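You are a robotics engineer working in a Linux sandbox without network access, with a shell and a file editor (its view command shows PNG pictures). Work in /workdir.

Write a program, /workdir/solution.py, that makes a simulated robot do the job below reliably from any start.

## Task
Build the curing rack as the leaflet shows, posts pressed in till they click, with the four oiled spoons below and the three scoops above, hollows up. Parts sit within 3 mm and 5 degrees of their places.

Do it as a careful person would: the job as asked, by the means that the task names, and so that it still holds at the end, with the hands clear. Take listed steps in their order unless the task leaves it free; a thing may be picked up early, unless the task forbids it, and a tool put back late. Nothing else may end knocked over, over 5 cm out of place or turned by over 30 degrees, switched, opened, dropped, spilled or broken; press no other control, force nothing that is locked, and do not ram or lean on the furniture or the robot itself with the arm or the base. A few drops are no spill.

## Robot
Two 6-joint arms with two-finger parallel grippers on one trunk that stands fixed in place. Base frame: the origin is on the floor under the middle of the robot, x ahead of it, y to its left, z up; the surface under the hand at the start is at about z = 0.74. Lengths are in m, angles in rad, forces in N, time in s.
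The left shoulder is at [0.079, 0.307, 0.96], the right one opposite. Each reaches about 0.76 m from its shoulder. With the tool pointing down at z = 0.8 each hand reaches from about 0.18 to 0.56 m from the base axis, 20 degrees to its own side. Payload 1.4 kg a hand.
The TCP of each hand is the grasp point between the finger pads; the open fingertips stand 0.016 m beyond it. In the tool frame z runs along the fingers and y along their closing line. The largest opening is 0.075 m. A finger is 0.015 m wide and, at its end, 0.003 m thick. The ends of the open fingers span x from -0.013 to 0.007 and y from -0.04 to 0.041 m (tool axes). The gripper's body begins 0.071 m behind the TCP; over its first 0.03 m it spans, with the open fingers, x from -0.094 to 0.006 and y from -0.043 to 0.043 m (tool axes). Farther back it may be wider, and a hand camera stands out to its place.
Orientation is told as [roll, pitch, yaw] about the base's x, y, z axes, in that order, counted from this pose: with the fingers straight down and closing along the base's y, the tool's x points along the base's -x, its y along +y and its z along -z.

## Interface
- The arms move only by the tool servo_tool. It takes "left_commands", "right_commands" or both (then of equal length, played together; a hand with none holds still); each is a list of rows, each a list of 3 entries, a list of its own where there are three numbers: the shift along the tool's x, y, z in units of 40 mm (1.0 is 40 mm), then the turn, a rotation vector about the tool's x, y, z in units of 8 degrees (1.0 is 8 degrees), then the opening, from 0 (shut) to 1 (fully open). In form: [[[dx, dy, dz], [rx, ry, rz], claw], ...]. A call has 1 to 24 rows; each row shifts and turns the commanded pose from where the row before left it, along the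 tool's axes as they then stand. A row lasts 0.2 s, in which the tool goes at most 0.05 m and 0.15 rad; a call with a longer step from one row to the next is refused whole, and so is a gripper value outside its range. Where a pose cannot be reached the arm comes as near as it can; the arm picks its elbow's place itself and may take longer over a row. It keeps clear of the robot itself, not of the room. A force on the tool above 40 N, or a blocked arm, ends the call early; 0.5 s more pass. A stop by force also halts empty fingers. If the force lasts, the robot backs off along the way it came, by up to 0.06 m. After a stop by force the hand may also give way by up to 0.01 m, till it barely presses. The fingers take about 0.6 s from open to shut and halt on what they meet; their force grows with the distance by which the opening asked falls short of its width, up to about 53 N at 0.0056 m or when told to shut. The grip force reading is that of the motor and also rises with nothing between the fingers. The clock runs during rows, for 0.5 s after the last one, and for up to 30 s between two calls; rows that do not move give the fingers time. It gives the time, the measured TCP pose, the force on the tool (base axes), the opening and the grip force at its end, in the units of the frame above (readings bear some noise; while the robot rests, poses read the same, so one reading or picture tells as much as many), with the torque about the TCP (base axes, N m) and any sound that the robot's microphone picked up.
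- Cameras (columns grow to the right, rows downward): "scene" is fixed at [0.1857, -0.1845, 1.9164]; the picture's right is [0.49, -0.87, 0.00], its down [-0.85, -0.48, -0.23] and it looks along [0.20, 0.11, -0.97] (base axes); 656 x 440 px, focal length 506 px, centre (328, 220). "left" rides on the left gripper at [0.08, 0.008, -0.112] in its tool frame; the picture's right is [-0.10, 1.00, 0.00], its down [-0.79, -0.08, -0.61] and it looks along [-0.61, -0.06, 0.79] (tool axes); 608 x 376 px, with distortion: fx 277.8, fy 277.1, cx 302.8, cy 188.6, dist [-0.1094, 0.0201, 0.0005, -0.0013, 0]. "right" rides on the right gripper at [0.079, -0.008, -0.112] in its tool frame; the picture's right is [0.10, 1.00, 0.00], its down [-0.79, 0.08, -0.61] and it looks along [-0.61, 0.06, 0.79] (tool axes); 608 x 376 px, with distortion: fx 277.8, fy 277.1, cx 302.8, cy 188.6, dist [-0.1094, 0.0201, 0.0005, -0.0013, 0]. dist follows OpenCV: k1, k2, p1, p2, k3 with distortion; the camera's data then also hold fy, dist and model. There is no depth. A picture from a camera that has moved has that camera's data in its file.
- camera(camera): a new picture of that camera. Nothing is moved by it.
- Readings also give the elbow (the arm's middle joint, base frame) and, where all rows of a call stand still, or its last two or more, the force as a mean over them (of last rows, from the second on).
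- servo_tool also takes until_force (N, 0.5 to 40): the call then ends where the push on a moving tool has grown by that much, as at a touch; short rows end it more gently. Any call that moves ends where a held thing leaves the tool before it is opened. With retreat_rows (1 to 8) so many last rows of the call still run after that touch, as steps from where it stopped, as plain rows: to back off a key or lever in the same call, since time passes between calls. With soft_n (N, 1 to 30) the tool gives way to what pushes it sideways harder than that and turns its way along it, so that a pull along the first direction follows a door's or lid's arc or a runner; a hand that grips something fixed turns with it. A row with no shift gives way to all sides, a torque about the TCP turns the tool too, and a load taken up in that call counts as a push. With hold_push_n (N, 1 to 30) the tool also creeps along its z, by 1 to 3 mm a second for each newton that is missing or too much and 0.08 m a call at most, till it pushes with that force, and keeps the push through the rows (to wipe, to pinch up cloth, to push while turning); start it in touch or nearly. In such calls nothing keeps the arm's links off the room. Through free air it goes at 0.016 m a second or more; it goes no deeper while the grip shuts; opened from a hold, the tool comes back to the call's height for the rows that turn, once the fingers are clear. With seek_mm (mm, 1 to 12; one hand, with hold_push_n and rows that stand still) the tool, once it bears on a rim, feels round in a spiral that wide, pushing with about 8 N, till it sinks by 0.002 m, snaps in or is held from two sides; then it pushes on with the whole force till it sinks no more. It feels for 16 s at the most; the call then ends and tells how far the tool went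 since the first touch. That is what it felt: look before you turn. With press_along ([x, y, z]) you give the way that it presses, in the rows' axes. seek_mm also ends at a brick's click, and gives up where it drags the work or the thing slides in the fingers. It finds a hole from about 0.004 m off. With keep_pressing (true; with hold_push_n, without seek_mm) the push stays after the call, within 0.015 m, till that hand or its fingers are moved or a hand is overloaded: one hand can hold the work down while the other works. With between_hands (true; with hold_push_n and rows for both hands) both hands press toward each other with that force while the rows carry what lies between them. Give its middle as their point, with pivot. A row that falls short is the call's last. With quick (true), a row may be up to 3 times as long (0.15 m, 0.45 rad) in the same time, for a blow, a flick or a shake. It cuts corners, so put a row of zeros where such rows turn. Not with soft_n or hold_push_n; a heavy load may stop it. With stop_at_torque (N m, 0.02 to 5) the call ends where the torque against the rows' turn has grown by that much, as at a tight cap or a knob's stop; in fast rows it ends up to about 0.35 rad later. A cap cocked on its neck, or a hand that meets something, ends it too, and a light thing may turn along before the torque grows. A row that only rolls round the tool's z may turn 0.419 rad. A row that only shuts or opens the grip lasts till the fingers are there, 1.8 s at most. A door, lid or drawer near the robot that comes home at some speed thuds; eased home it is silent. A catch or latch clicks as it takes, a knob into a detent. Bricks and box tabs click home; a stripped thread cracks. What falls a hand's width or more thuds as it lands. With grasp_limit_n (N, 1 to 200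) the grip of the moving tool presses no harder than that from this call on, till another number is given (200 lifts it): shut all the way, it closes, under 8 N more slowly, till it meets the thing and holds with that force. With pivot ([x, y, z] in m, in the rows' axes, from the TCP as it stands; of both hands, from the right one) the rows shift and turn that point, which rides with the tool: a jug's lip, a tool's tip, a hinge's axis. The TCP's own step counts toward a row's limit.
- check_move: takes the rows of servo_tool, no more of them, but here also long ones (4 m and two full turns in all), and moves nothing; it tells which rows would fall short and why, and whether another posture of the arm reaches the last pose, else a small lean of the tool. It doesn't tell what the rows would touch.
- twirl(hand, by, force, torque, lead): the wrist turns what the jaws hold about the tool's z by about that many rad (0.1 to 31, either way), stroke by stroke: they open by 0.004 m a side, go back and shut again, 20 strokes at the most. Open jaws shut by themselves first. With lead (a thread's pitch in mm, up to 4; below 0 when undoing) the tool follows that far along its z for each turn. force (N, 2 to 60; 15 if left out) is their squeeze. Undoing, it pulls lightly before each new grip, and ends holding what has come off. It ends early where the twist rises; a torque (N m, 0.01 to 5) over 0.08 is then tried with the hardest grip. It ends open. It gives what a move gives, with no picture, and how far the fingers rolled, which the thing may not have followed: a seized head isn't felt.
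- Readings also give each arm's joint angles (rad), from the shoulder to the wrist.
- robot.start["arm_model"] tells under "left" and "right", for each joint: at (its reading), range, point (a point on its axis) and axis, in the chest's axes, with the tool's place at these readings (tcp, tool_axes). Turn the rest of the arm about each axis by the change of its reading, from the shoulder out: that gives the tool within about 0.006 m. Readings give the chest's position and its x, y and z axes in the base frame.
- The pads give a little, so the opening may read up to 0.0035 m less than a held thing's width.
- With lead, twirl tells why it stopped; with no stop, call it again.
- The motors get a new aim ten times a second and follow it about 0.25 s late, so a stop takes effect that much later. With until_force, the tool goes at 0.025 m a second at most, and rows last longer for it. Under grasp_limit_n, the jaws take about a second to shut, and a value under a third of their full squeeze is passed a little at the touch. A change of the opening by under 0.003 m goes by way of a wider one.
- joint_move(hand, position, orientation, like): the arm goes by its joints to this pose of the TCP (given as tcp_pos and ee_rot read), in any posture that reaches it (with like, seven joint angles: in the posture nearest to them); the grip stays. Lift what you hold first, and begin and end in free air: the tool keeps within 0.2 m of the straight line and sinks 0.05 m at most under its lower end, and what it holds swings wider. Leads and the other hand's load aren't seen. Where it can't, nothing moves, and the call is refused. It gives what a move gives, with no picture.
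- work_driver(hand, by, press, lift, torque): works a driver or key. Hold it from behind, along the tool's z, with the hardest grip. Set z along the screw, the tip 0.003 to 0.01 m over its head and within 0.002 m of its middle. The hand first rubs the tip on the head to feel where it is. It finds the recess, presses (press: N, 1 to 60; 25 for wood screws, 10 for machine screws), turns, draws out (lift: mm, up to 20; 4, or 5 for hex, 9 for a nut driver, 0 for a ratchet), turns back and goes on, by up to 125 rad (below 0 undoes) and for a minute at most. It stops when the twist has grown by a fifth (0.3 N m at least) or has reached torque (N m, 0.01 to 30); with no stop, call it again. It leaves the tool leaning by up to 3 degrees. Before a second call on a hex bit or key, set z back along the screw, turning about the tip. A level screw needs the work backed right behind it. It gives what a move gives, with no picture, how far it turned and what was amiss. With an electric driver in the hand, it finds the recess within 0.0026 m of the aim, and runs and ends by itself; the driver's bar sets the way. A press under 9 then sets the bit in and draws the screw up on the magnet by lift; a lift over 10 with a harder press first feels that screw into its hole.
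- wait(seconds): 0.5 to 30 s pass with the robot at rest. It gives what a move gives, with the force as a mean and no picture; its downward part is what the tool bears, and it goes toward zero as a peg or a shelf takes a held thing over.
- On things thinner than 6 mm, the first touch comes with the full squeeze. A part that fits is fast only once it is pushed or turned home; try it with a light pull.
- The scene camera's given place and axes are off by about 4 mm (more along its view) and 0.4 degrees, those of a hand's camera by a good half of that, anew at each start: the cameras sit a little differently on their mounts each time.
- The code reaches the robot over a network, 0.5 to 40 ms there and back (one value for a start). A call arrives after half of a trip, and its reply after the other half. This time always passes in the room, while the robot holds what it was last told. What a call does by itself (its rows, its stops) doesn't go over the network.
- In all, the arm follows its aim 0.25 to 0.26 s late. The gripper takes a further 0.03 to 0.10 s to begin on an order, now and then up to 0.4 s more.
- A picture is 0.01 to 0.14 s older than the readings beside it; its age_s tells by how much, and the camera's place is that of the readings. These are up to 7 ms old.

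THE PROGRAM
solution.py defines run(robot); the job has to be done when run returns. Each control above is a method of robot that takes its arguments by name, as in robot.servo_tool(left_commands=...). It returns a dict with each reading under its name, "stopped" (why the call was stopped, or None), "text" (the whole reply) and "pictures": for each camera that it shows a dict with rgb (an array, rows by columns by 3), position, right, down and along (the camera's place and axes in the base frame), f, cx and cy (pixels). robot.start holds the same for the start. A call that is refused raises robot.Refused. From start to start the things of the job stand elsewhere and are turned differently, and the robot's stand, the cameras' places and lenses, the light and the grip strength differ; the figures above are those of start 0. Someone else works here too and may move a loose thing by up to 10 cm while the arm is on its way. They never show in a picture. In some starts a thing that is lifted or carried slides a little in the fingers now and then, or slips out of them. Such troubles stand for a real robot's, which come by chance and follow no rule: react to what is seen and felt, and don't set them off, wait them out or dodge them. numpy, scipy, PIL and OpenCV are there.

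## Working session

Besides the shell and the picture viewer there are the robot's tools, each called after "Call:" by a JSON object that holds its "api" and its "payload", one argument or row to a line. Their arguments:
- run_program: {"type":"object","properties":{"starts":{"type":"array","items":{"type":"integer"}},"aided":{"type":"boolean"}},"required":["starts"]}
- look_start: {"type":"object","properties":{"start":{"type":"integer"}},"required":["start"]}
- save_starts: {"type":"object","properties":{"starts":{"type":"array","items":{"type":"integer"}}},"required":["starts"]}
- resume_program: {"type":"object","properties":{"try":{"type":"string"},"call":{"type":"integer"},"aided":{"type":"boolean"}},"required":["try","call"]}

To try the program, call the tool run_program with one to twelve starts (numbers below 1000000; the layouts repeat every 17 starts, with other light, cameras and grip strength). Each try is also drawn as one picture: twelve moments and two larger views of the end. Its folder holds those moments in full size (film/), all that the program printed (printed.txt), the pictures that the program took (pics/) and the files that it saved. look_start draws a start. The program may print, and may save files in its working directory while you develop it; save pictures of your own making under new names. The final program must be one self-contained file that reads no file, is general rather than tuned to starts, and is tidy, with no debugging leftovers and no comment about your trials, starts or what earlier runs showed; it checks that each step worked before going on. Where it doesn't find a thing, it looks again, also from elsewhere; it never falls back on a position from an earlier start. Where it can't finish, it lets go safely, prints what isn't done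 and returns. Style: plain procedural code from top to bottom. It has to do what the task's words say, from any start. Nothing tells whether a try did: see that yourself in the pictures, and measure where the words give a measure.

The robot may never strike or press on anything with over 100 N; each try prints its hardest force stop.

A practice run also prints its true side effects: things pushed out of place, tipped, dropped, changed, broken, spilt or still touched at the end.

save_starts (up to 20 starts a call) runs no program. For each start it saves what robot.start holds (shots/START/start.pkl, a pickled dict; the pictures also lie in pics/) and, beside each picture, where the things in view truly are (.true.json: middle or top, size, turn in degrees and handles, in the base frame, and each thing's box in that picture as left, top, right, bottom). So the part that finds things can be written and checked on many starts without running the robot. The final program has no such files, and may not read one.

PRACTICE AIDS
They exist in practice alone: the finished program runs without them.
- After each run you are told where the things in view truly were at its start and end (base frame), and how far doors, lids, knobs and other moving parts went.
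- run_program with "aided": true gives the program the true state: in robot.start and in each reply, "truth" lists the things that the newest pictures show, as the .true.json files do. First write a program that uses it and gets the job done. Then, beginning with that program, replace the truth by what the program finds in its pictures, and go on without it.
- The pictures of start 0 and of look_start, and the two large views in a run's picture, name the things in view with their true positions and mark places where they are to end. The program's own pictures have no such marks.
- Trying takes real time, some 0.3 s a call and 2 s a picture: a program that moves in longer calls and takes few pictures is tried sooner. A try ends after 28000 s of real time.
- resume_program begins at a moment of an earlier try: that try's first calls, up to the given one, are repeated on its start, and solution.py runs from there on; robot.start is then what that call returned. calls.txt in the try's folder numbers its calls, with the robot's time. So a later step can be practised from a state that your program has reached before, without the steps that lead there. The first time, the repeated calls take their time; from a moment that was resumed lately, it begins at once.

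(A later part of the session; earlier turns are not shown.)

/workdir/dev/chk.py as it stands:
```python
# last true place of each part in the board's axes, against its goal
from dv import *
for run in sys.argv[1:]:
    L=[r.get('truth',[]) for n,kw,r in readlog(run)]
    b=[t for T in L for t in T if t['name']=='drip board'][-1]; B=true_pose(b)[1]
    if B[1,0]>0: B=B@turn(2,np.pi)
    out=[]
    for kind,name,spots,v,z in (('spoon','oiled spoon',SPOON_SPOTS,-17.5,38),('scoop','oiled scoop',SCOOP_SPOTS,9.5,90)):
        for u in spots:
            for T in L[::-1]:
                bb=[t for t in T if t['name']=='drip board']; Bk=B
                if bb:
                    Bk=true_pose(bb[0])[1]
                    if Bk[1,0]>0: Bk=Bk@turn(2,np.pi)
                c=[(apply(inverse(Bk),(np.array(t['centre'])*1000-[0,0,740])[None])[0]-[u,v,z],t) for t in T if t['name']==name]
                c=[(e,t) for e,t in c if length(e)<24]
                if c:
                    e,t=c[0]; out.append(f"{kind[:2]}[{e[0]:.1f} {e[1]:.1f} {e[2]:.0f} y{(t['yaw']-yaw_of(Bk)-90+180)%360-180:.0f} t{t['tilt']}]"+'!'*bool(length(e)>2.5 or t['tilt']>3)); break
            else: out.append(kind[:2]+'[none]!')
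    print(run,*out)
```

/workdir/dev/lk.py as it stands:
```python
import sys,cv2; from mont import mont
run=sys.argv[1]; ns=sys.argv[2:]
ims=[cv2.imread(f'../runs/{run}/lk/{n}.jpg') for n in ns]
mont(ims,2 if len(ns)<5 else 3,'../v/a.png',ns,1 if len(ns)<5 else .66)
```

Call:
{"api": "run_program", "payload": {
  "starts": [85,86,87,88,89,93,94,96,98,99,100,101],
  "aided": true
}}

```text
start 85: the program ran to its end; ended at 1710 s after 992 calls; force stops 0; side effects: none; picture: runs/018_start85/film.png
truly, at the start (base frame, m): drip board middle [0.487, -0.06, 0.749], turned -93.0 degrees; spacer middle [0.269, -0.098, 0.753], turned 81.0 degrees; spacer middle [0.599, 0.026, 0.753], turned -175.0 degrees; spacer middle [0.264, -0.38, 0.753], turned -153.0 degrees; spacer middle [0.362, 0.068, 0.753], turned 31.0 degrees; spoon handle comb middle [0.426, -0.603, 0.751], turned 179.0 degrees; spoon bowl comb middle [0.323, -0.102, 0.751], turned 87.0 degrees; oiled spoon middle [0.372, 0.439, 0.746], turned -3.0 degrees; oiled spoon middle [0.381, 0.303, 0.76], turned 30.0 degrees; oiled spoon middle [0.387, 0.214, 0.76], turned 9.0 degrees; oiled spoon middle [0.369, 0.127, 0.759], turned -1.0 degrees; scoop handle comb middle [0.521, -0.305, 0.751], turned -13.0 degrees; scoop bowl comb middle [0.434, -0.406, 0.751], turned 0.0 degrees; oiled scoop middle [0.616, 0.366, 0.764], turned 22.0 degrees; oiled scoop middle [0.676, 0.237, 0.76], turned 177.0 degrees; oiled scoop middle [0.611, 0.161, 0.764], turned -5.0 degrees
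truly, at the end (base frame, m): drip board middle [0.487, -0.06, 0.749], turned -93.0 degrees; spacer middle [0.532, 0.06, 0.793], turned 120.0 degrees; spacer middle [0.442, -0.181, 0.793], turned -33.0 degrees; spacer middle [0.52, -0.185, 0.793], turned 76.0 degrees; spoon handle comb middle [0.448, -0.059, 0.769], turned -92.0 degrees; spoon bowl comb middle [0.526, -0.062, 0.769], turned 87.0 degrees; oiled spoon middle [0.473, 0.016, 0.778], turned -3.0 degrees; oiled spoon middle [0.466, -0.134, 0.778], turned -3.0 degrees; oiled spoon middle [0.47, -0.033, 0.778], turned -3.0 degrees; oiled spoon middle [0.469, -0.084, 0.778], turned -2.0 degrees; scoop handle comb middle [0.449, -0.058, 0.817], turned 87.0 degrees; scoop bowl comb middle [0.526, -0.063, 0.817], turned 87.0 degrees; oiled scoop middle [0.5, 0.006, 0.83], turned -3.0 degrees; oiled scoop middle [0.495, -0.126, 0.83], turned -3.0 degrees; oiled scoop middle [0.496, -0.06, 0.83], turned -3.0 degrees; rack post middle [0.454, 0.064, 0.795], turned -108.0 degrees
The rack is built.
cpu 424 calls 992 looks 242

start 86: the program ran to its end; ended at 1441 s after 857 calls; force stops 0; side effects: none; picture: runs/018_start86/film.png
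truly, at the start (base frame, m): drip board middle [0.446, 0.019, 0.749], turned 89.0 degrees; spacer middle [0.248, 0.139, 0.753], turned 26.0 degrees; spacer middle [0.301, 0.068, 0.753], turned -133.0 degrees; spacer middle [0.279, -0.064, 0.753], turned -4.0 degrees; spacer middle [0.306, 0.008, 0.753], turned 15.0 degrees; spoon handle comb middle [0.452, -0.328, 0.751], turned -8.0 degrees; spoon bowl comb middle [0.351, -0.183, 0.751], turned -4.0 degrees; oiled spoon middle [0.317, 0.484, 0.755], turned -162.0 degrees; oiled spoon middle [0.304, 0.372, 0.76], turned 2.0 degrees; oiled spoon middle [0.311, 0.302, 0.76], turned -3.0 degrees; oiled spoon middle [0.307, 0.233, 0.76], turned -3.0 degrees; scoop handle comb middle [0.356, -0.247, 0.751], turned 4.0 degrees; scoop bowl comb middle [0.39, -0.511, 0.751], turned -10.0 degrees; oiled scoop middle [0.559, 0.486, 0.75], turned -78.0 degrees; oiled scoop middle [0.593, 0.342, 0.75], turned -89.0 degrees; oiled scoop middle [0.487, 0.225, 0.764], turned -1.0 degrees
truly, at the end (base frame, m): drip board middle [0.447, 0.019, 0.749], turned 89.0 degrees; spacer middle [0.489, 0.141, 0.793], turned -17.0 degrees; spacer middle [0.483, -0.104, 0.793], turned -107.0 degrees; spacer middle [0.406, -0.103, 0.793], turned 39.0 degrees; spacer middle [0.41, 0.143, 0.793], turned -58.0 degrees; spoon handle comb middle [0.408, 0.02, 0.769], turned 89.0 degrees; spoon bowl comb middle [0.486, 0.018, 0.769], turned 89.0 degrees; oiled spoon middle [0.427, -0.056, 0.778], turned -1.0 degrees; oiled spoon middle [0.43, 0.044, 0.778], turned -1.0 degrees; oiled spoon middle [0.428, -0.005, 0.778], turned -1.0 degrees; oiled spoon middle [0.431, 0.095, 0.778], turned -1.0 degrees; scoop handle comb middle [0.408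, 0.02, 0.817], turned 89.0 degrees; scoop bowl comb middle [0.486, 0.018, 0.817], turned 89.0 degrees; oiled scoop middle [0.455, -0.046, 0.83], turned -1.0 degrees; oiled scoop middle [0.456, 0.02, 0.83], turned -1.0 degrees; oiled scoop middle [0.458, 0.086, 0.83], turned -1.0 degrees
The rack is built.
cpu 370 calls 857 looks 221

start 87: the program ran to its end; ended at 1371 s after 560 calls; force stops 0; side effects: none; picture: runs/018_start87/film.png
truly, at the start (base frame, m): drip board middle [0.43, 0.1, 0.749], turned -90.0 degrees; spacer middle [0.308, 0.209, 0.753], turned -131.0 degrees; spacer middle [0.316, 0.022, 0.753], turned -100.0 degrees; spacer middle [0.54, 0.06, 0.753], turned 12.0 degrees; spacer middle [0.223, -0.006, 0.753], turned 54.0 degrees; spoon handle comb middle [0.377, -0.252, 0.751], turned -170.0 degrees; spoon bowl comb middle [0.38, -0.095, 0.751], turned 0.0 degrees; oiled spoon middle [0.289, 0.586, 0.746], turned -170.0 degrees; oiled spoon middle [0.322, 0.472, 0.76], turned 10.0 degrees; oiled spoon middle [0.29, 0.392, 0.76], turned 4.0 degrees; oiled spoon middle [0.241, 0.118, 0.746], turned 83.0 degrees; scoop handle comb middle [0.389, -0.168, 0.751], turned -9.0 degrees; scoop bowl comb middle [0.42, -0.406, 0.751], turned 179.0 degrees; oiled scoop middle [0.582, 0.633, 0.75], turned -69.0 degrees; oiled scoop middle [0.612, 0.419, 0.75], turned 166.0 degrees; oiled scoop middle [0.509, 0.361, 0.764], turned -7.0 degrees
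truly, at the end (base frame, m): drip board middle [0.43, 0.1, 0.749], turned -90.0 degrees; spacer middle [0.308, 0.209, 0.753], turned -131.0 degrees; spacer middle [0.316, 0.022, 0.753], turned -100.0 degrees; spacer middle [0.54, 0.06, 0.753], turned 12.0 degrees; spacer middle [0.223, -0.006, 0.753], turned 54.0 degrees; spoon handle comb middle [0.377, -0.252, 0.751], turned -170.0 degrees; spoon bowl comb middle [0.38, -0.095, 0.751], turned 0.0 degrees; oiled spoon middle [0.289, 0.586, 0.746], turned -170.0 degrees; oiled spoon middle [0.322, 0.472, 0.76], turned 10.0 degrees; oiled spoon middle [0.29, 0.392, 0.76], turned 4.0 degrees; oiled spoon middle [0.241, 0.118, 0.746], turned 83.0 degrees; scoop handle comb middle [0.389, -0.168, 0.751], turned -9.0 degrees; scoop bowl comb middle [0.42, -0.406, 0.751], turned 179.0 degrees; oiled scoop middle [0.582, 0.633, 0.75], turned -69.0 degrees; oiled scoop middle [0.612, 0.419, 0.75], turned 166.0 degrees; oiled scoop middle [0.509, 0.361, 0.764], turned -7.0 degrees
These steps are not done: post, spoon bowl comb, spoon handle comb, spoon, spacer, scoop bowl comb, scoop handle comb, scoop.
cpu 454 calls 560 looks 149

start 88: the program ran to its end; ended at 1341 s after 830 calls; force stops 0; side effects: none; picture: runs/018_start88/film.png
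truly, at the start (base frame, m): drip board middle [0.43, -0.017, 0.749], turned 83.0 degrees; spacer middle [0.239, 0.021, 0.753], turned -51.0 degrees; spacer middle [0.254, -0.062, 0.753], turned 50.0 degrees; spacer middle [0.276, -0.13, 0.753], turned -121.0 degrees; spacer middle [0.3, 0.109, 0.753], turned 4.0 degrees; spoon handle comb middle [0.34, -0.313, 0.751], turned -3.0 degrees; spoon bowl comb middle [0.38, -0.195, 0.751], turned 0.0 degrees; oiled spoon middle [0.338, 0.468, 0.751], turned 58.0 degrees; oiled spoon middle [0.318, 0.352, 0.76], turned 0.0 degrees; oiled spoon middle [0.318, 0.283, 0.76], turned 0.0 degrees; oiled spoon middle [0.319, 0.214, 0.76], turned 0.0 degrees; scoop handle comb middle [0.398, -0.251, 0.751], turned 0.0 degrees; scoop bowl comb middle [0.341, -0.361, 0.751], turned 2.0 degrees; oiled scoop middle [0.53, 0.516, 0.75], turned -12.0 degrees; oiled scoop middle [0.503, 0.355, 0.764], turned 4.0 degrees; oiled scoop middle [0.508, 0.264, 0.764], turned 4.0 degrees
truly, at the end (base frame, m): drip board middle [0.431, -0.016, 0.749], turned 83.0 degrees; spacer middle [0.377, -0.134, 0.793], turned 88.0 degrees; spacer middle [0.455, -0.143, 0.793], turned -77.0 degrees; spacer middle [0.484, 0.1, 0.793], turned -53.0 degrees; spoon handle comb middle [0.392, -0.012, 0.769], turned 83.0 degrees; spoon bowl comb middle [0.469, -0.021, 0.769], turned 83.0 degrees; oiled spoon middle [0.403, -0.089, 0.778], turned -7.0 degrees; oiled spoon middle [0.416, 0.01, 0.778], turned -7.0 degrees; oiled spoon middle [0.409, -0.04, 0.778], turned -6.0 degrees; oiled spoon middle [0.422, 0.06, 0.778], turned -6.0 degrees; scoop handle comb middle [0.391, -0.013, 0.817], turned 83.0 degrees; scoop bowl comb middle [0.469, -0.022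, 0.817], turned 84.0 degrees; oiled scoop middle [0.447, 0.049, 0.83], turned -7.0 degrees; oiled scoop middle [0.431, -0.082, 0.83], turned -8.0 degrees; oiled scoop middle [0.44, -0.018, 0.83], turned -6.0 degrees; rack post middle [0.377, -0.133, 0.795], turned -128.0 degrees
The rack is built.
cpu 305 calls 830 looks 198

start 89: the program ran to its end; ended at 1483 s after 869 calls; force stops 0; side effects: none; picture: runs/018_start89/film.png
truly, at the start (base frame, m): drip board middle [0.493, -0.038, 0.749], turned 96.0 degrees; spacer middle [0.273, 0.044, 0.753], turned -132.0 degrees; spacer middle [0.349, -0.009, 0.753], turned -115.0 degrees; spacer middle [0.358, 0.064, 0.753], turned -115.0 degrees; spacer middle [0.334, -0.095, 0.753], turned 170.0 degrees; spoon handle comb middle [0.432, -0.354, 0.751], turned -3.0 degrees; spoon bowl comb middle [0.398, -0.219, 0.751], turned 1.0 degrees; oiled spoon middle [0.32, 0.372, 0.76], turned -179.0 degrees; oiled spoon middle [0.355, 0.311, 0.76], turned -3.0 degrees; oiled spoon middle [0.351, 0.242, 0.76], turned -3.0 degrees; oiled spoon middle [0.348, 0.173, 0.76], turned -3.0 degrees; scoop handle comb middle [0.454, -0.29, 0.751], turned -8.0 degrees; scoop bowl comb middle [0.45, -0.412, 0.751], turned 1.0 degrees; oiled scoop middle [0.611, 0.411, 0.75], turned -86.0 degrees; oiled scoop middle [0.438, 0.466, 0.75], turned 171.0 degrees; oiled scoop middle [0.529, 0.285, 0.764], turned 155.0 degrees
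truly, at the end (base frame, m): drip board middle [0.493, -0.038, 0.749], turned 95.0 degrees; spacer middle [0.544, -0.155, 0.793], turned 111.0 degrees; spacer middle [0.52, 0.087, 0.793], turned -164.0 degrees; spacer middle [0.443, 0.08, 0.793], turned -157.0 degrees; spacer middle [0.466, -0.164, 0.793], turned -128.0 degrees; spoon handle comb middle [0.454, -0.042, 0.769], turned 96.0 degrees; spoon bowl comb middle [0.532, -0.034, 0.769], turned 95.0 degrees; oiled spoon middle [0.481, -0.115, 0.778], turned 5.0 degrees; oiled spoon middle [0.477, -0.065, 0.778], turned 5.0 degrees; oiled spoon middle [0.472, -0.015, 0.778], turned 6.0 degrees; oiled spoon middle [0.468, 0.035, 0.778], turned 6.0 degrees; scoop handle comb middle [0.454, -0.042, 0.817], turned 95.0 degrees; scoop bowl comb middle [0.531, -0.035, 0.817], turned 96.0 degrees; oiled scoop middle [0.497, 0.029, 0.83], turned 6.0 degrees; oiled scoop middle [0.501, -0.037, 0.83], turned 4.0 degrees; oiled scoop middle [0.509, -0.102, 0.83], turned 4.0 degrees
The rack is built.
cpu 353 calls 869 looks 212

start 93: the program ran to its end; ended at 1524 s after 876 calls; force stops 0; side effects: none; picture: runs/018_start93/film.png
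truly, at the start (base frame, m): drip board middle [0.473, 0.036, 0.749], turned -87.0 degrees; spacer middle [0.331, 0.073, 0.753], turned 139.0 degrees; spacer middle [0.587, 0.063, 0.753], turned -110.0 degrees; spacer middle [0.34, -0.049, 0.753], turned -13.0 degrees; spacer middle [0.267, 0.108, 0.753], turned -179.0 degrees; spoon handle comb middle [0.457, -0.25, 0.751], turned -4.0 degrees; spoon bowl comb middle [0.434, -0.144, 0.751], turned 0.0 degrees; oiled spoon middle [0.341, 0.548, 0.746], turned -175.0 degrees; oiled spoon middle [0.354, 0.397, 0.76], turned 2.0 degrees; oiled spoon middle [0.357, 0.328, 0.76], turned 2.0 degrees; oiled spoon middle [0.36, 0.259, 0.76], turned 2.0 degrees; scoop handle comb middle [0.495, -0.191, 0.751], turned 1.0 degrees; scoop bowl comb middle [0.427, -0.303, 0.751], turned 2.0 degrees; oiled scoop middle [0.571, 0.584, 0.75], turned -70.0 degrees; oiled scoop middle [0.591, 0.43, 0.755], turned -94.0 degrees; oiled scoop middle [0.538, 0.302, 0.764], turned -2.0 degrees
truly, at the end (base frame, m): drip board middle [0.474, 0.037, 0.749], turned -87.0 degrees; spacer middle [0.518, -0.082, 0.793], turned -83.0 degrees; spacer middle [0.507, 0.161, 0.793], turned -166.0 degrees; spacer middle [0.44, -0.088, 0.793], turned 66.0 degrees; spacer middle [0.429, 0.157, 0.793], turned 137.0 degrees; spoon handle comb middle [0.435, 0.035, 0.769], turned 93.0 degrees; spoon bowl comb middle [0.513, 0.038, 0.769], turned -88.0 degrees; oiled spoon middle [0.458, -0.039, 0.778], turned 2.0 degrees; oiled spoon middle [0.454, 0.061, 0.778], turned 3.0 degrees; oiled spoon middle [0.457, 0.011, 0.778], turned 3.0 degrees; oiled spoon middle [0.452, 0.111, 0.778], turned 3.0 degrees; scoop handle comb middle [0.434, 0.035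, 0.817], turned 93.0 degrees; scoop bowl comb middle [0.512, 0.04, 0.817], turned 93.0 degrees; oiled scoop middle [0.487, -0.028, 0.83], turned 2.0 degrees; oiled scoop middle [0.482, 0.038, 0.83], turned 3.0 degrees; oiled scoop middle [0.48, 0.104, 0.83], turned 4.0 degrees
The rack is built.
cpu 402 calls 876 looks 215

start 94: the program ran to its end; ended at 1359 s after 841 calls; force stops 0; side effects: none; picture: runs/018_start94/film.png
truly, at the start (base frame, m): drip board middle [0.375, 0.005, 0.749], turned -89.0 degrees; spacer middle [0.501, 0.103, 0.753], turned 133.0 degrees; spacer middle [0.255, 0.076, 0.753], turned 147.0 degrees; spacer middle [0.25, -0.116, 0.753], turned 114.0 degrees; spacer middle [0.572, -0.025, 0.753], turned 179.0 degrees; spoon handle comb middle [0.386, -0.256, 0.751], turned -6.0 degrees; spoon bowl comb middle [0.36, -0.167, 0.751], turned -1.0 degrees; oiled spoon middle [0.32, 0.471, 0.75], turned 71.0 degrees; oiled spoon middle [0.317, 0.342, 0.76], turned -3.0 degrees; oiled spoon middle [0.313, 0.273, 0.76], turned -3.0 degrees; oiled spoon middle [0.31, 0.204, 0.76], turned -3.0 degrees; scoop handle comb middle [0.207, -0.368, 0.751], turned 92.0 degrees; scoop bowl comb middle [0.527, -0.531, 0.751], turned -178.0 degrees; oiled scoop middle [0.588, 0.456, 0.758], turned -10.0 degrees; oiled scoop middle [0.587, 0.376, 0.758], turned -1.0 degrees; oiled scoop middle [0.564, 0.259, 0.765], turned 13.0 degrees
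truly, at the end (base frame, m): drip board middle [0.375, 0.005, 0.749], turned -89.0 degrees; spacer middle [0.413, 0.128, 0.793], turned 82.0 degrees; spacer middle [0.335, 0.125, 0.793], turned 75.0 degrees; spacer middle [0.416, -0.117, 0.793], turned 146.0 degrees; spacer middle [0.338, -0.119, 0.793], turned -127.0 degrees; spoon handle comb middle [0.336, 0.004, 0.769], turned 91.0 degrees; spoon bowl comb middle [0.414, 0.005, 0.769], turned 91.0 degrees; oiled spoon middle [0.357, -0.07, 0.778], turned 1.0 degrees; oiled spoon middle [0.357, 0.029, 0.778], turned 1.0 degrees; oiled spoon middle [0.356, 0.079, 0.778], turned 3.0 degrees; oiled spoon middle [0.358, -0.02, 0.778], turned 1.0 degrees; scoop handle comb middle [0.336, 0.002, 0.817], turned 91.0 degrees; scoop bowl comb middle [0.414, 0.005, 0.817], turned -89.0 degrees; oiled scoop middle [0.386, -0.062, 0.83], turned 1.0 degrees; oiled scoop middle [0.385, 0.005, 0.83], turned 1.0 degrees; oiled scoop middle [0.384, 0.071, 0.83], turned 1.0 degrees
The rack is built.
cpu 326 calls 841 looks 199

start 96: the program ran to its end; ended at 1756 s after 1087 calls; force stops 0; side effects: none; picture: runs/018_start96/film.png
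truly, at the start (base frame, m): drip board middle [0.48, 0.05, 0.749], turned -90.0 degrees; spacer middle [0.369, 0.042, 0.753], turned 4.0 degrees; spacer middle [0.298, 0.092, 0.753], turned -150.0 degrees; spacer middle [0.623, 0.014, 0.753], turned 62.0 degrees; spacer middle [0.344, -0.009, 0.753], turned 148.0 degrees; spoon handle comb middle [0.51, -0.266, 0.751], turned 9.0 degrees; spoon bowl comb middle [0.432, -0.139, 0.751], turned 0.0 degrees; oiled spoon middle [0.355, 0.499, 0.76], turned -7.0 degrees; oiled spoon middle [0.346, 0.431, 0.76], turned -7.0 degrees; oiled spoon middle [0.614, 0.441, 0.757], turned 3.0 degrees; oiled spoon middle [0.368, 0.281, 0.76], turned -23.0 degrees; scoop handle comb middle [0.508, -0.197, 0.751], turned -4.0 degrees; scoop bowl comb middle [0.246, -0.273, 0.751], turned 91.0 degrees; oiled scoop middle [0.52, 0.554, 0.75], turned -7.0 degrees; oiled scoop middle [0.554, 0.367, 0.764], turned -2.0 degrees; oiled scoop middle [0.562, 0.266, 0.758], turned -87.0 degrees
truly, at the end (base frame, m): drip board middle [0.48, 0.05, 0.749], turned -90.0 degrees; spacer middle [0.519, 0.173, 0.793], turned -42.0 degrees; spacer middle [0.441, 0.173, 0.793], turned 169.0 degrees; spacer middle [0.521, -0.072, 0.793], turned 14.0 degrees; spacer middle [0.441, -0.073, 0.793], turned 118.0 degrees; spoon handle comb middle [0.441, 0.051, 0.769], turned 90.0 degrees; spoon bowl comb middle [0.52, 0.05, 0.769], turned -90.0 degrees; oiled spoon middle [0.463, 0.126, 0.778], turned 0.0 degrees; oiled spoon middle [0.462, 0.076, 0.778], turned 0.0 degrees; oiled spoon middle [0.463, 0.025, 0.778], turned 1.0 degrees; oiled spoon middle [0.463, -0.025, 0.778], turned 1.0 degrees; scoop handle comb middle [0.44, 0.05, 0.817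], turned 90.0 degrees; scoop bowl comb middle [0.521, 0.051, 0.817], turned 91.0 degrees; oiled scoop middle [0.491, 0.118, 0.83], turned 1.0 degrees; oiled scoop middle [0.489, 0.052, 0.83], turned 1.0 degrees; oiled scoop middle [0.489, -0.016, 0.83], turned -1.0 degrees
The rack is built.
cpu 390 calls 1087 looks 238

start 98: the program ran to its end; ended at 1521 s after 916 calls; force stops 0; side effects: none; picture: runs/018_start98/film.png
truly, at the start (base frame, m): drip board middle [0.472, 0.036, 0.749], turned -82.0 degrees; spacer middle [0.319, 0.081, 0.753], turned 180.0 degrees; spacer middle [0.305, 0.136, 0.753], turned 41.0 degrees; spacer middle [0.235, 0.095, 0.753], turned 112.0 degrees; spacer middle [0.344, 0.009, 0.753], turned 170.0 degrees; spoon handle comb middle [0.397, -0.253, 0.751], turned -1.0 degrees; spoon bowl comb middle [0.345, -0.164, 0.751], turned 2.0 degrees; oiled spoon middle [0.308, 0.489, 0.76], turned -6.0 degrees; oiled spoon middle [0.301, 0.421, 0.76], turned -6.0 degrees; oiled spoon middle [0.293, 0.352, 0.76], turned -6.0 degrees; oiled spoon middle [0.286, 0.283, 0.76], turned -6.0 degrees; scoop handle comb middle [0.431, -0.211, 0.751], turned 0.0 degrees; scoop bowl comb middle [0.366, -0.34, 0.751], turned 3.0 degrees; oiled scoop middle [0.48, 0.558, 0.758], turned 29.0 degrees; oiled scoop middle [0.507, 0.446, 0.756], turned -81.0 degrees; oiled scoop middle [0.511, 0.325, 0.764], turned 7.0 degrees
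truly, at the end (base frame, m): drip board middle [0.472, 0.037, 0.749], turned -82.0 degrees; spacer middle [0.45, -0.09, 0.793], turned 171.0 degrees; spacer middle [0.495, 0.164, 0.793], turned -13.0 degrees; spacer middle [0.528, -0.078, 0.793], turned 18.0 degrees; spacer middle [0.417, 0.153, 0.793], turned -120.0 degrees; spoon handle comb middle [0.433, 0.031, 0.769], turned 98.0 degrees; spoon bowl comb middle [0.51, 0.043, 0.769], turned -82.0 degrees; oiled spoon middle [0.465, -0.039, 0.778], turned 8.0 degrees; oiled spoon middle [0.457, 0.011, 0.778], turned 8.0 degrees; oiled spoon middle [0.444, 0.11, 0.778], turned 8.0 degrees; oiled spoon middle [0.45, 0.061, 0.778], turned 8.0 degrees; scoop handle comb middle [0.434, 0.031, 0.817], turned 98.0 degrees; scoop bowl comb middle [0.511, 0.043, 0.817], turned -82.0 degrees; oiled scoop middle [0.482, 0.039, 0.83], turned 8.0 degrees; oiled scoop middle [0.491, -0.026, 0.83], turned 8.0 degrees; oiled scoop middle [0.472, 0.105, 0.83], turned 8.0 degrees
The rack is built.
cpu 373 calls 916 looks 221

start 99: the program ran to its end; ended at 1524 s after 855 calls; force stops 0; side effects: none; picture: runs/018_start99/film.png
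truly, at the start (base frame, m): drip board middle [0.416, 0.044, 0.749], turned -93.0 degrees; spacer middle [0.302, 0.187, 0.753], turned -152.0 degrees; spacer middle [0.296, 0.138, 0.753], turned -72.0 degrees; spacer middle [0.241, 0.179, 0.753], turned 43.0 degrees; spacer middle [0.565, -0.004, 0.753], turned -80.0 degrees; spoon handle comb middle [0.347, -0.302, 0.751], turned 179.0 degrees; spoon bowl comb middle [0.336, -0.17, 0.751], turned 4.0 degrees; oiled spoon middle [0.316, 0.541, 0.76], turned -174.0 degrees; oiled spoon middle [0.334, 0.447, 0.76], turned -3.0 degrees; oiled spoon middle [0.232, 0.018, 0.746], turned 77.0 degrees; oiled spoon middle [0.327, 0.309, 0.76], turned -3.0 degrees; scoop handle comb middle [0.378, -0.243, 0.751], turned -4.0 degrees; scoop bowl comb middle [0.39, -0.478, 0.751], turned -12.0 degrees; oiled scoop middle [0.535, 0.54, 0.75], turned -27.0 degrees; oiled scoop middle [0.492, 0.415, 0.75], turned 98.0 degrees; oiled scoop middle [0.561, 0.206, 0.75], turned 89.0 degrees
truly, at the end (base frame, m): drip board middle [0.416, 0.044, 0.749], turned -92.0 degrees; spacer middle [0.45, -0.08, 0.793], turned -141.0 degrees; spacer middle [0.371, -0.075, 0.793], turned -142.0 degrees; spoon handle comb middle [0.377, 0.046, 0.769], turned -92.0 degrees; spoon bowl comb middle [0.455, 0.043, 0.769], turned 88.0 degrees; oiled spoon middle [0.395, -0.03, 0.778], turned -3.0 degrees; oiled spoon middle [0.399, 0.07, 0.778], turned -2.0 degrees; oiled spoon middle [0.401, 0.121, 0.778], turned -2.0 degrees; oiled spoon middle [0.397, 0.021, 0.778], turned -2.0 degrees; scoop handle comb middle [0.377, 0.047, 0.817], turned 87.0 degrees; scoop bowl comb middle [0.455, 0.042, 0.817], turned 88.0 degrees; oiled scoop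 middle [0.428, 0.11, 0.83], turned -2.0 degrees; oiled scoop middle [0.423, -0.021, 0.83], turned -3.0 degrees; oiled scoop middle [0.426, 0.045, 0.83], turned -3.0 degrees; rack post middle [0.371, -0.075, 0.795], turned -153.0 degrees; rack post middle [0.45, -0.08, 0.795], turned -153.0 degrees
The rack is built.
cpu 407 calls 855 looks 220

start 100: the program ran to its end; ended at 1925 s after 1142 calls; force stops 0; side effects: none; picture: runs/018_start100/film.png
truly, at the start (base frame, m): drip board middle [0.436, 0.135, 0.749], turned -91.0 degrees; spacer middle [0.233, 0.237, 0.753], turned 171.0 degrees; spacer middle [0.233, 0.196, 0.753], turned -1.0 degrees; spacer middle [0.308, 0.013, 0.753], turned -39.0 degrees; spacer middle [0.552, 0.191, 0.753], turned 38.0 degrees; spoon handle comb middle [0.383, -0.147, 0.751], turned 1.0 degrees; spoon bowl comb middle [0.356, -0.035, 0.751], turned 0.0 degrees; oiled spoon middle [0.303, 0.642, 0.754], turned -141.0 degrees; oiled spoon middle [0.31, 0.528, 0.76], turned 6.0 degrees; oiled spoon middle [0.317, 0.459, 0.76], turned 6.0 degrees; oiled spoon middle [0.324, 0.39, 0.76], turned 6.0 degrees; scoop handle comb middle [0.383, -0.095, 0.751], turned -4.0 degrees; scoop bowl comb middle [0.412, -0.395, 0.751], turned -174.0 degrees; oiled scoop middle [0.595, 0.625, 0.75], turned -123.0 degrees; oiled scoop middle [0.492, 0.519, 0.754], turned -90.0 degrees; oiled scoop middle [0.509, 0.41, 0.764], turned -1.0 degrees
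truly, at the end (base frame, m): drip board middle [0.447, 0.137, 0.749], turned -95.0 degrees; spacer middle [0.416, 0.262, 0.793], turned 91.0 degrees; spacer middle [0.496, 0.255, 0.793], turned -59.0 degrees; spacer middle [0.399, 0.018, 0.793], turned -83.0 degrees; spacer middle [0.476, 0.012, 0.793], turned -24.0 degrees; spoon handle comb middle [0.408, 0.14, 0.769], turned 86.0 degrees; spoon bowl comb middle [0.485, 0.133, 0.769], turned -95.0 degrees; oiled spoon middle [0.435, 0.213, 0.778], turned -4.0 degrees; oiled spoon middle [0.431, 0.164, 0.778], turned -4.0 degrees; oiled spoon middle [0.427, 0.113, 0.778], turned -4.0 degrees; oiled spoon middle [0.424, 0.064, 0.778], turned -4.0 degrees; scoop handle comb middle [0.407, 0.141, 0.817], turned -94.0 degrees; scoop bowl comb middle [0.486, 0.134, 0.817], turned -95.0 degrees; oiled scoop middle [0.45, 0.07, 0.83], turned -6.0 degrees; oiled scoop middle [0.46, 0.203, 0.83], turned -6.0 degrees; oiled scoop middle [0.456, 0.137, 0.83], turned -4.0 degrees
The rack is built.
cpu 463 calls 1142 looks 269

start 101: the program ran to its end; ended at 1796 s after 1034 calls; force stops 0; side effects: none; picture: runs/018_start101/film.png
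truly, at the start (base frame, m): drip board middle [0.48, -0.05, 0.749], turned -90.0 degrees; spacer middle [0.334, -0.097, 0.753], turned 110.0 degrees; spacer middle [0.267, -0.302, 0.753], turned -14.0 degrees; spacer middle [0.283, -0.063, 0.753], turned -83.0 degrees; spacer middle [0.287, -0.163, 0.753], turned 74.0 degrees; spoon handle comb middle [0.43, -0.357, 0.751], turned 0.0 degrees; spoon bowl comb middle [0.429, -0.231, 0.751], turned 2.0 degrees; oiled spoon middle [0.356, 0.452, 0.746], turned 22.0 degrees; oiled spoon middle [0.454, 0.327, 0.76], turned -28.0 degrees; oiled spoon middle [0.421, 0.266, 0.76], turned -28.0 degrees; oiled spoon middle [0.389, 0.205, 0.76], turned -28.0 degrees; scoop handle comb middle [0.473, -0.296, 0.751], turned 178.0 degrees; scoop bowl comb middle [0.45, -0.438, 0.751], turned 5.0 degrees; oiled scoop middle [0.644, 0.422, 0.754], turned 97.0 degrees; oiled scoop middle [0.73, 0.251, 0.75], turned -74.0 degrees; oiled scoop middle [0.618, 0.166, 0.754], turned 96.0 degrees
truly, at the end (base frame, m): drip board middle [0.48, -0.05, 0.749], turned -90.0 degrees; spacer middle [0.441, -0.172, 0.793], turned 106.0 degrees; spacer middle [0.518, -0.173, 0.793], turned 122.0 degrees; spoon handle comb middle [0.441, -0.05, 0.769], turned 90.0 degrees; spoon bowl comb middle [0.519, -0.05, 0.769], turned 90.0 degrees; oiled spoon middle [0.461, 0.026, 0.778], turned 0.0 degrees; oiled spoon middle [0.462, -0.025, 0.778], turned 0.0 degrees; oiled spoon middle [0.462, -0.075, 0.778], turned 1.0 degrees; oiled spoon middle [0.462, -0.125, 0.778], turned 0.0 degrees; scoop handle comb middle [0.44, -0.05, 0.817], turned -90.0 degrees; scoop bowl comb middle [0.518, -0.05, 0.817], turned 90.0 degrees; oiled scoop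 middle [0.488, -0.116, 0.83], turned 0.0 degrees; oiled scoop middle [0.49, -0.049, 0.83], turned -1.0 degrees; oiled scoop middle [0.489, 0.017, 0.83], turned -1.0 degrees; rack post middle [0.44, -0.172, 0.795], turned -135.0 degrees; rack post middle [0.518, -0.173, 0.795], turned -75.0 degrees
The rack is built.
cpu 495 calls 1034 looks 251
```

```bash
cd /workdir/dev; python ov.py 018_start87 | cut -c1-1500; head -60 ../runs/018_start87/trace.txt | cut -c1-200; python chk.py 018_start{85,86,88,89,93,94,96,98,99,100,101}
```

```text
== 018_start87 SURVEY missing [] | 36 pos:l65 FORGET@40:post !pick ID3-> [] | 53 pos:r50 FORGET@59:post !pick ID3-> [post] ID19-> [] | 123 pos:r50 STOP@128 !pick | 130 pos:r50 FORGET@136:post !pick ID3-> [post] ID19-> [post] | 200 pos:r50 snap [0.3 0.3]F ID0-> [post] ID16-> [] | 304 pos:l25s10 FORGET@309:post !pick ID3-> [] | 319 pos:l30 FORGET@322:post !pick ID3-> [] | 331 pos:l38 FORGET@338:post !pick ID3-> [post] ID19-> [] | 399 pos:l6 FORGET@404:post !pick ID3-> [] | 413 PLAN NONE post | 428 PLAN NONE post | 441 PLAN NONE post | 454 PLAN NONE post | 467 PLAN NONE post | 480 PLAN NONE post | 493 PLAN NONE post | 506 PLAN NONE post | 519 PLAN NONE post | 532 PLAN NONE post | 545 PLAN NONE post FAILED
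[36 64s] SURVEY missing []
[36 64s]  clear_the_way None
[36 64s] PLAN post [-122.   39.    6.] left at [ 335.8 -342.7   85.7] tilt 65 pinch [ 0.  0. 76.] w 18.0 cost 12.2 skew 0 roll 0
[39 102s]   travel left [ 335.8 -342.7  134.5] True err [ 1.5 -3.   3.6]
[40 102s]   look left tool [-1.9 -1.9 -0.4  0.1 -0.2  0.1] post [ 0.  0. -0. -0. -0. -0.]
[40 102s]   FORGET post [ 337.2 -347.2    6.5]
[40 102s]  pick False
[43 112s]   travel left [220. 430. 280.] True err [-2.6 -0.4 -1.3]
[45 118s]   travel right [ 245. -350.  190.] True err [ 0.9 -0.8 -0.4]
[46 118s]   look right tool [-0.4 -0.2  0.3  0.1 -0.1  0.2]
[49 127s]   travel right [ 425. -420.  190.] True err [-3.   1.1 -1.9]
[50 127s]   look right tool [-0.9  0.5  0.4 -0.2 -0.1 -0.1]
[52 134s]   travel right [ 425. -350.  190.] True err [-2.3  1.2 -1.5]
[53 134s]   look right tool [-0.9  0.   0.4  0.  -0.1  0. ]
[53 134s] IDENTIFY 3 ['post'] -> []
[53 134s] PLAN post [-122.   39.    6.] right at [ 383.7 -345.9   86.6] tilt 50 pinch [ 0.  0. 76.] w 18.0 cost 12.9 skew 0 roll -0
[55 146s]   travel right [ 383.7 -345.8  134.3] True err [ 0.2 -0.1  0. ]
[56 146s]   look right tool [-0.4 -0.4  0.4  0.1 -0.   0.2] post [ 0. -0.  0.  0. -0. -0.]
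[57 149s]     slide [ 383.7 -345.9  129.4] err [-0.5  0.7  1.7] [ 0.2 -0.4 -0.4] F [-0.9 -1.4  3.7]
[58 151s]     slide [ 383.8 -346.    86.6] err [ 0.3  0.  -1.1] [ 0.2  0.2 -0.3] F [-1.3  0.3  3.6]
[59 151s]   look right tool [-0.5 -0.   0.   0.  -0.1  0.1] post [-0.  0.  0.  0. -0. -0.]
[59 151s]   FORGET post [ 386.9 -346.1    6.4]
[60 153s]     slide [ 384.4 -346.    88.8] err [ 0.2  0.2 -3. ] [ 0.  -0.1 -0. ] F [ 1.1 -0.8 -0.4]
[61 155s]     slide [ 384.4 -346.   133.7] err [ 3.8 -0.9 -0.7] [ 0.1 -0.7 -0.2] F [ 1.   0.4 -5.2]
[61 155s]  pick False
[63 162s]   travel right [ 380. -350.  190.] True err [-1.2  0.6  0.5]
[64 162s]   look right tool [ 0.7 -0.2 -0.1  0.1  0.1  0.2]
[67 171s]   travel right [ 380. -280.  190.] True err [-0.2  0.7 -0. ]
[68 171s]   look right tool [-0.4  0.3  0.  -0.1 -0.1  0. ]
[70 179s]   travel right [ 245. -350.  190.] True err [-1.9 -1.   1. ]
[71 179s]   look right tool [-0.1  0.1  0.  -0.   0.  -0.2]
[71 179s] IDENTIFY 3 ['post'] -> ['post']
[73 186s]   travel right [ 220. -430.  280.] True err [-0.1 -1.4  0.1]
[75 191s]   travel left [440.  40. 190.] True err [-0.4 -1.  -0.1]
[76 191s]   look left tool [-1.5  0.3 -0.6 -0.  -0.2 -0.1]
[78 198s]   travel left [440.  40. 230.] True err [ 0.3 -1.7  1. ]
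[79 198s]   look left tool [-0.7  0.4 -0.5 -0.  -0.2 -0.1]
[81 203s]   travel left [480. 160. 230.] True err [ 0.1  0.8 -0.6]
[82 203s]   look left tool [ 1.3 -0.1 -0.6 -0.   0.3 -0.1]
[84 209s]   travel left [400. 460. 230.] True err [-1.9 -0.8 -0.6]
[85 209s]   look left tool [ 0.  -0.3  0.2  0.1  0.   0.2]
[87 214s]   travel left [240. 460. 230.] True err [-1.6 -0.7 -0.5]
[88 214s]   look left tool [ 0.2  0.5  0.  -0.1  0.  -0.3]
[90 219s]   travel left [360. 460. 280.] True err [-0.5 -0.2 -1.6]
[91 219s]   look left tool [-0.2 -0.3 -0.3  0.  -0.1  0.1]
[93 223s]   travel left [440. 400. 280.] True err [-0.  -0.3 -2.1]
[94 223s]   look left tool [-0.9 -0.6 -0.1  0.2 -0.2 -0.2]
[96 228s]   travel left [400. 340. 280.] True err [0.1 0.4 0.4]
[97 228s]   look left tool [-0.1 -0.1  0.4 -0.  -0.   0.1]
[99 235s]   travel left [220. 430. 280.] True err [-2.6 -2.4  0.2]
[101 241s]   travel right [360.  40. 230.] True err [ 1.   2.2 -1.4]
[102 241s]   look right tool [-0.2  0.3 -0.1 -0.1 -0.1 -0.1]
[104 248s]   travel right [ 480. -260.  190.] True err [ 3.1 -1.3  1. ]
[105 248s]   look right tool [-1.2 -0.2 -0.3  0.1 -0.2 -0. ]
[107 253s]   travel right [ 400. -260.  280.] True err [-1.5 -0.4  0.1]
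[108 253s]   look right tool [ 0.5  0.4  0.4 -0.1  0.1  0.1]
[110 259s]   travel right [ 280. -380.  280.] True err [-1.   0.4 -0.5]
[111 259s]   look right tool [ 0.1  0.3 -0.2 -0.1  0.  -0. ]
[113 264s]   travel right [ 280. -320.  230.] True err [-0.7  0.5 -0.1]
[114 264s]   look right tool [-0.6  0.2 -0.  -0.1 -0.1  0.1]
018_start85 sp[-0.2 -0.5 0 y0 t0] sp[-1.1 -0.9 0 y0 t0] sp[-0.1 0.8 0 y1 t0] sp[-0.0 0.4 0 y0 t0] sc[-0.6 0.0 0 y0 t0] sc[-0.5 -0.5 0 y0 t1] sc[-0.5 1.9 0 y0 t0]
018_start86 sp[-0.7 0.2 0 y0 t0] sp[0.3 0.1 0 y0 t0] sp[-0.7 -1.1 0 y0 t0] sp[0.3 -1.2 0 y0 t0] sc[-1.2 0.3 0 y0 t0] sc[-1.2 -0.5 0 y0 t0] sc[-1.1 -0.4 0 y0 t0]
018_start88 sp[0.7 -0.7 0 y1 t0] sp[1.0 -0.6 0 y0 t0] sp[1.5 -1.4 0 y1 t0] sp[0.9 -1.4 0 y0 t0] sc[-0.5 -1.5 0 y0 t0] sc[0.9 -0.3 0 y1 t0] sc[-0.5 -1.5 0 y-1 t1]
018_start89 sp[0.1 -1.0 0 y1 t0] sp[0.3 -1.4 0 y1 t0] sp[0.5 -0.8 0 y0 t0] sp[0.7 -1.2 0 y0 t0] sc[-0.4 0.3 0 y1 t0] sc[-0.3 -1.4 0 y-1 t0] sc[-0.8 0.9 0 y-1 t0]
018_start93 sp[-0.0 -0.6 0 y0 t0] sp[-0.0 -1.2 0 y0 t0] sp[0.1 -0.8 0 y0 t0] sp[0.1 -2.5 0 y-1 t0] sc[-0.6 -0.0 0 y1 t0] sc[-0.6 -1.5 0 y0 t0] sc[-0.4 0.1 0 y-1 t0]
018_start94 sp[0.7 -0.2 0 y2 t0] sp[0.7 -0.1 0 y0 t0] sp[-0.3 0.1 0 y0 t0] sp[-0.3 -1.8 0 y0 t0] sc[0.2 0.7 0 y0 t0] sc[0.2 0.5 0 y0 t0] sc[1.2 0.3 0 y0 t0]
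018_start96 sp[-1.0 0.5 0 y0 t0] sp[-1.0 -0.5 0 y0 t0] sp[0.0 0.5 0 y1 t0] sp[0.0 0.5 0 y1 t0] sc[-2.0 1.5 0 y1 t0] sc[-2.0 -0.5 0 y1 t0] sc[0.0 -0.5 0 y-1 t0]
018_start98 sp[-1.2 -0.1 0 y0 t0] sp[-1.8 -0.9 0 y0 t0] sp[-1.3 -1.0 0 y0 t0] sp[-0.7 -0.0 0 y0 t0] sc[-1.3 -0.0 0 y0 t0] sc[-0.6 0.7 0 y0 t0] sc[-1.0 0.5 0 y0 t0]
018_start99 sp[-1.4 -0.2 0 y0 t0] sp[-0.4 -0.4 0 y0 t0] sp[-1.4 -0.7 0 y0 t0] sp[-0.3 -0.9 0 y-1 t0] sc[-0.4 0.2 0 y0 t1] sc[-1.3 0.5 0 y-1 t0] sc[-1.3 -0.2 0 y-1 t1]
018_start100 sp[0.3 -1.1 0 y1 t0] sp[-0.5 -0.8 0 y1 t0] sp[0.7 -0.3 0 y1 t0] sp[-0.3 0.9 0 y1 t0] sc[-0.9 -2.3 0 y-1 t0] sc[-0.8 -0.5 0 y1 t0] sc[0.5 -0.7 0 y-1 t0]
018_start101 sp[-1.0 -1.5 0 y0 t0] sp[0.0 -0.5 0 y0 t0] sp[0.0 -0.5 0 y1 t0] sp[0.0 -0.5 0 y0 t0] sc[-1.0 -0.5 0 y-1 t0] sc[-1.0 0.5 0 y-1 t0] sc[0.0 -1.5 0 y0 t0]
```

View /workdir/runs/018_start87/film.png

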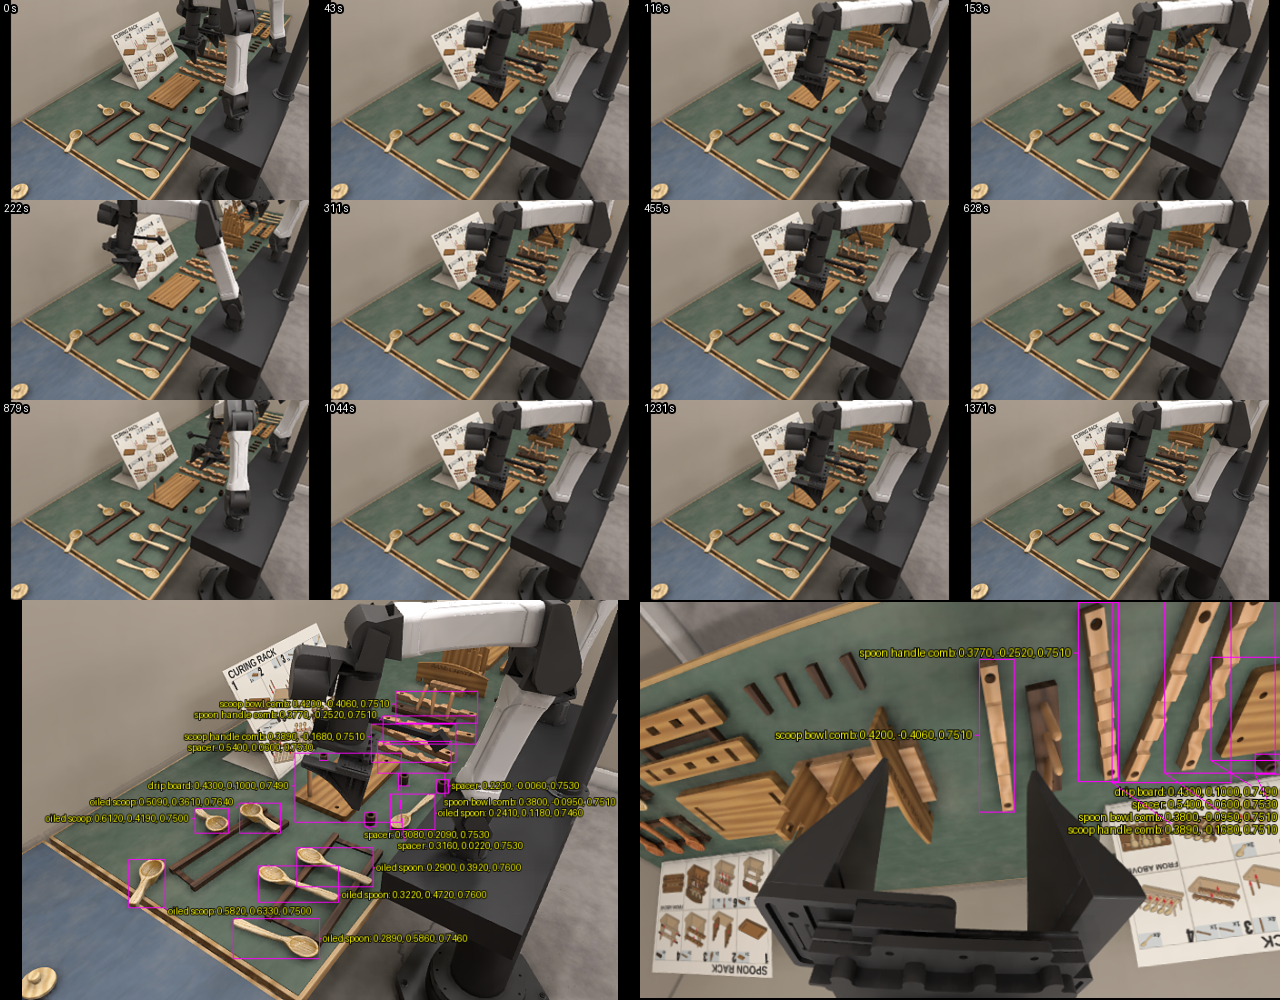

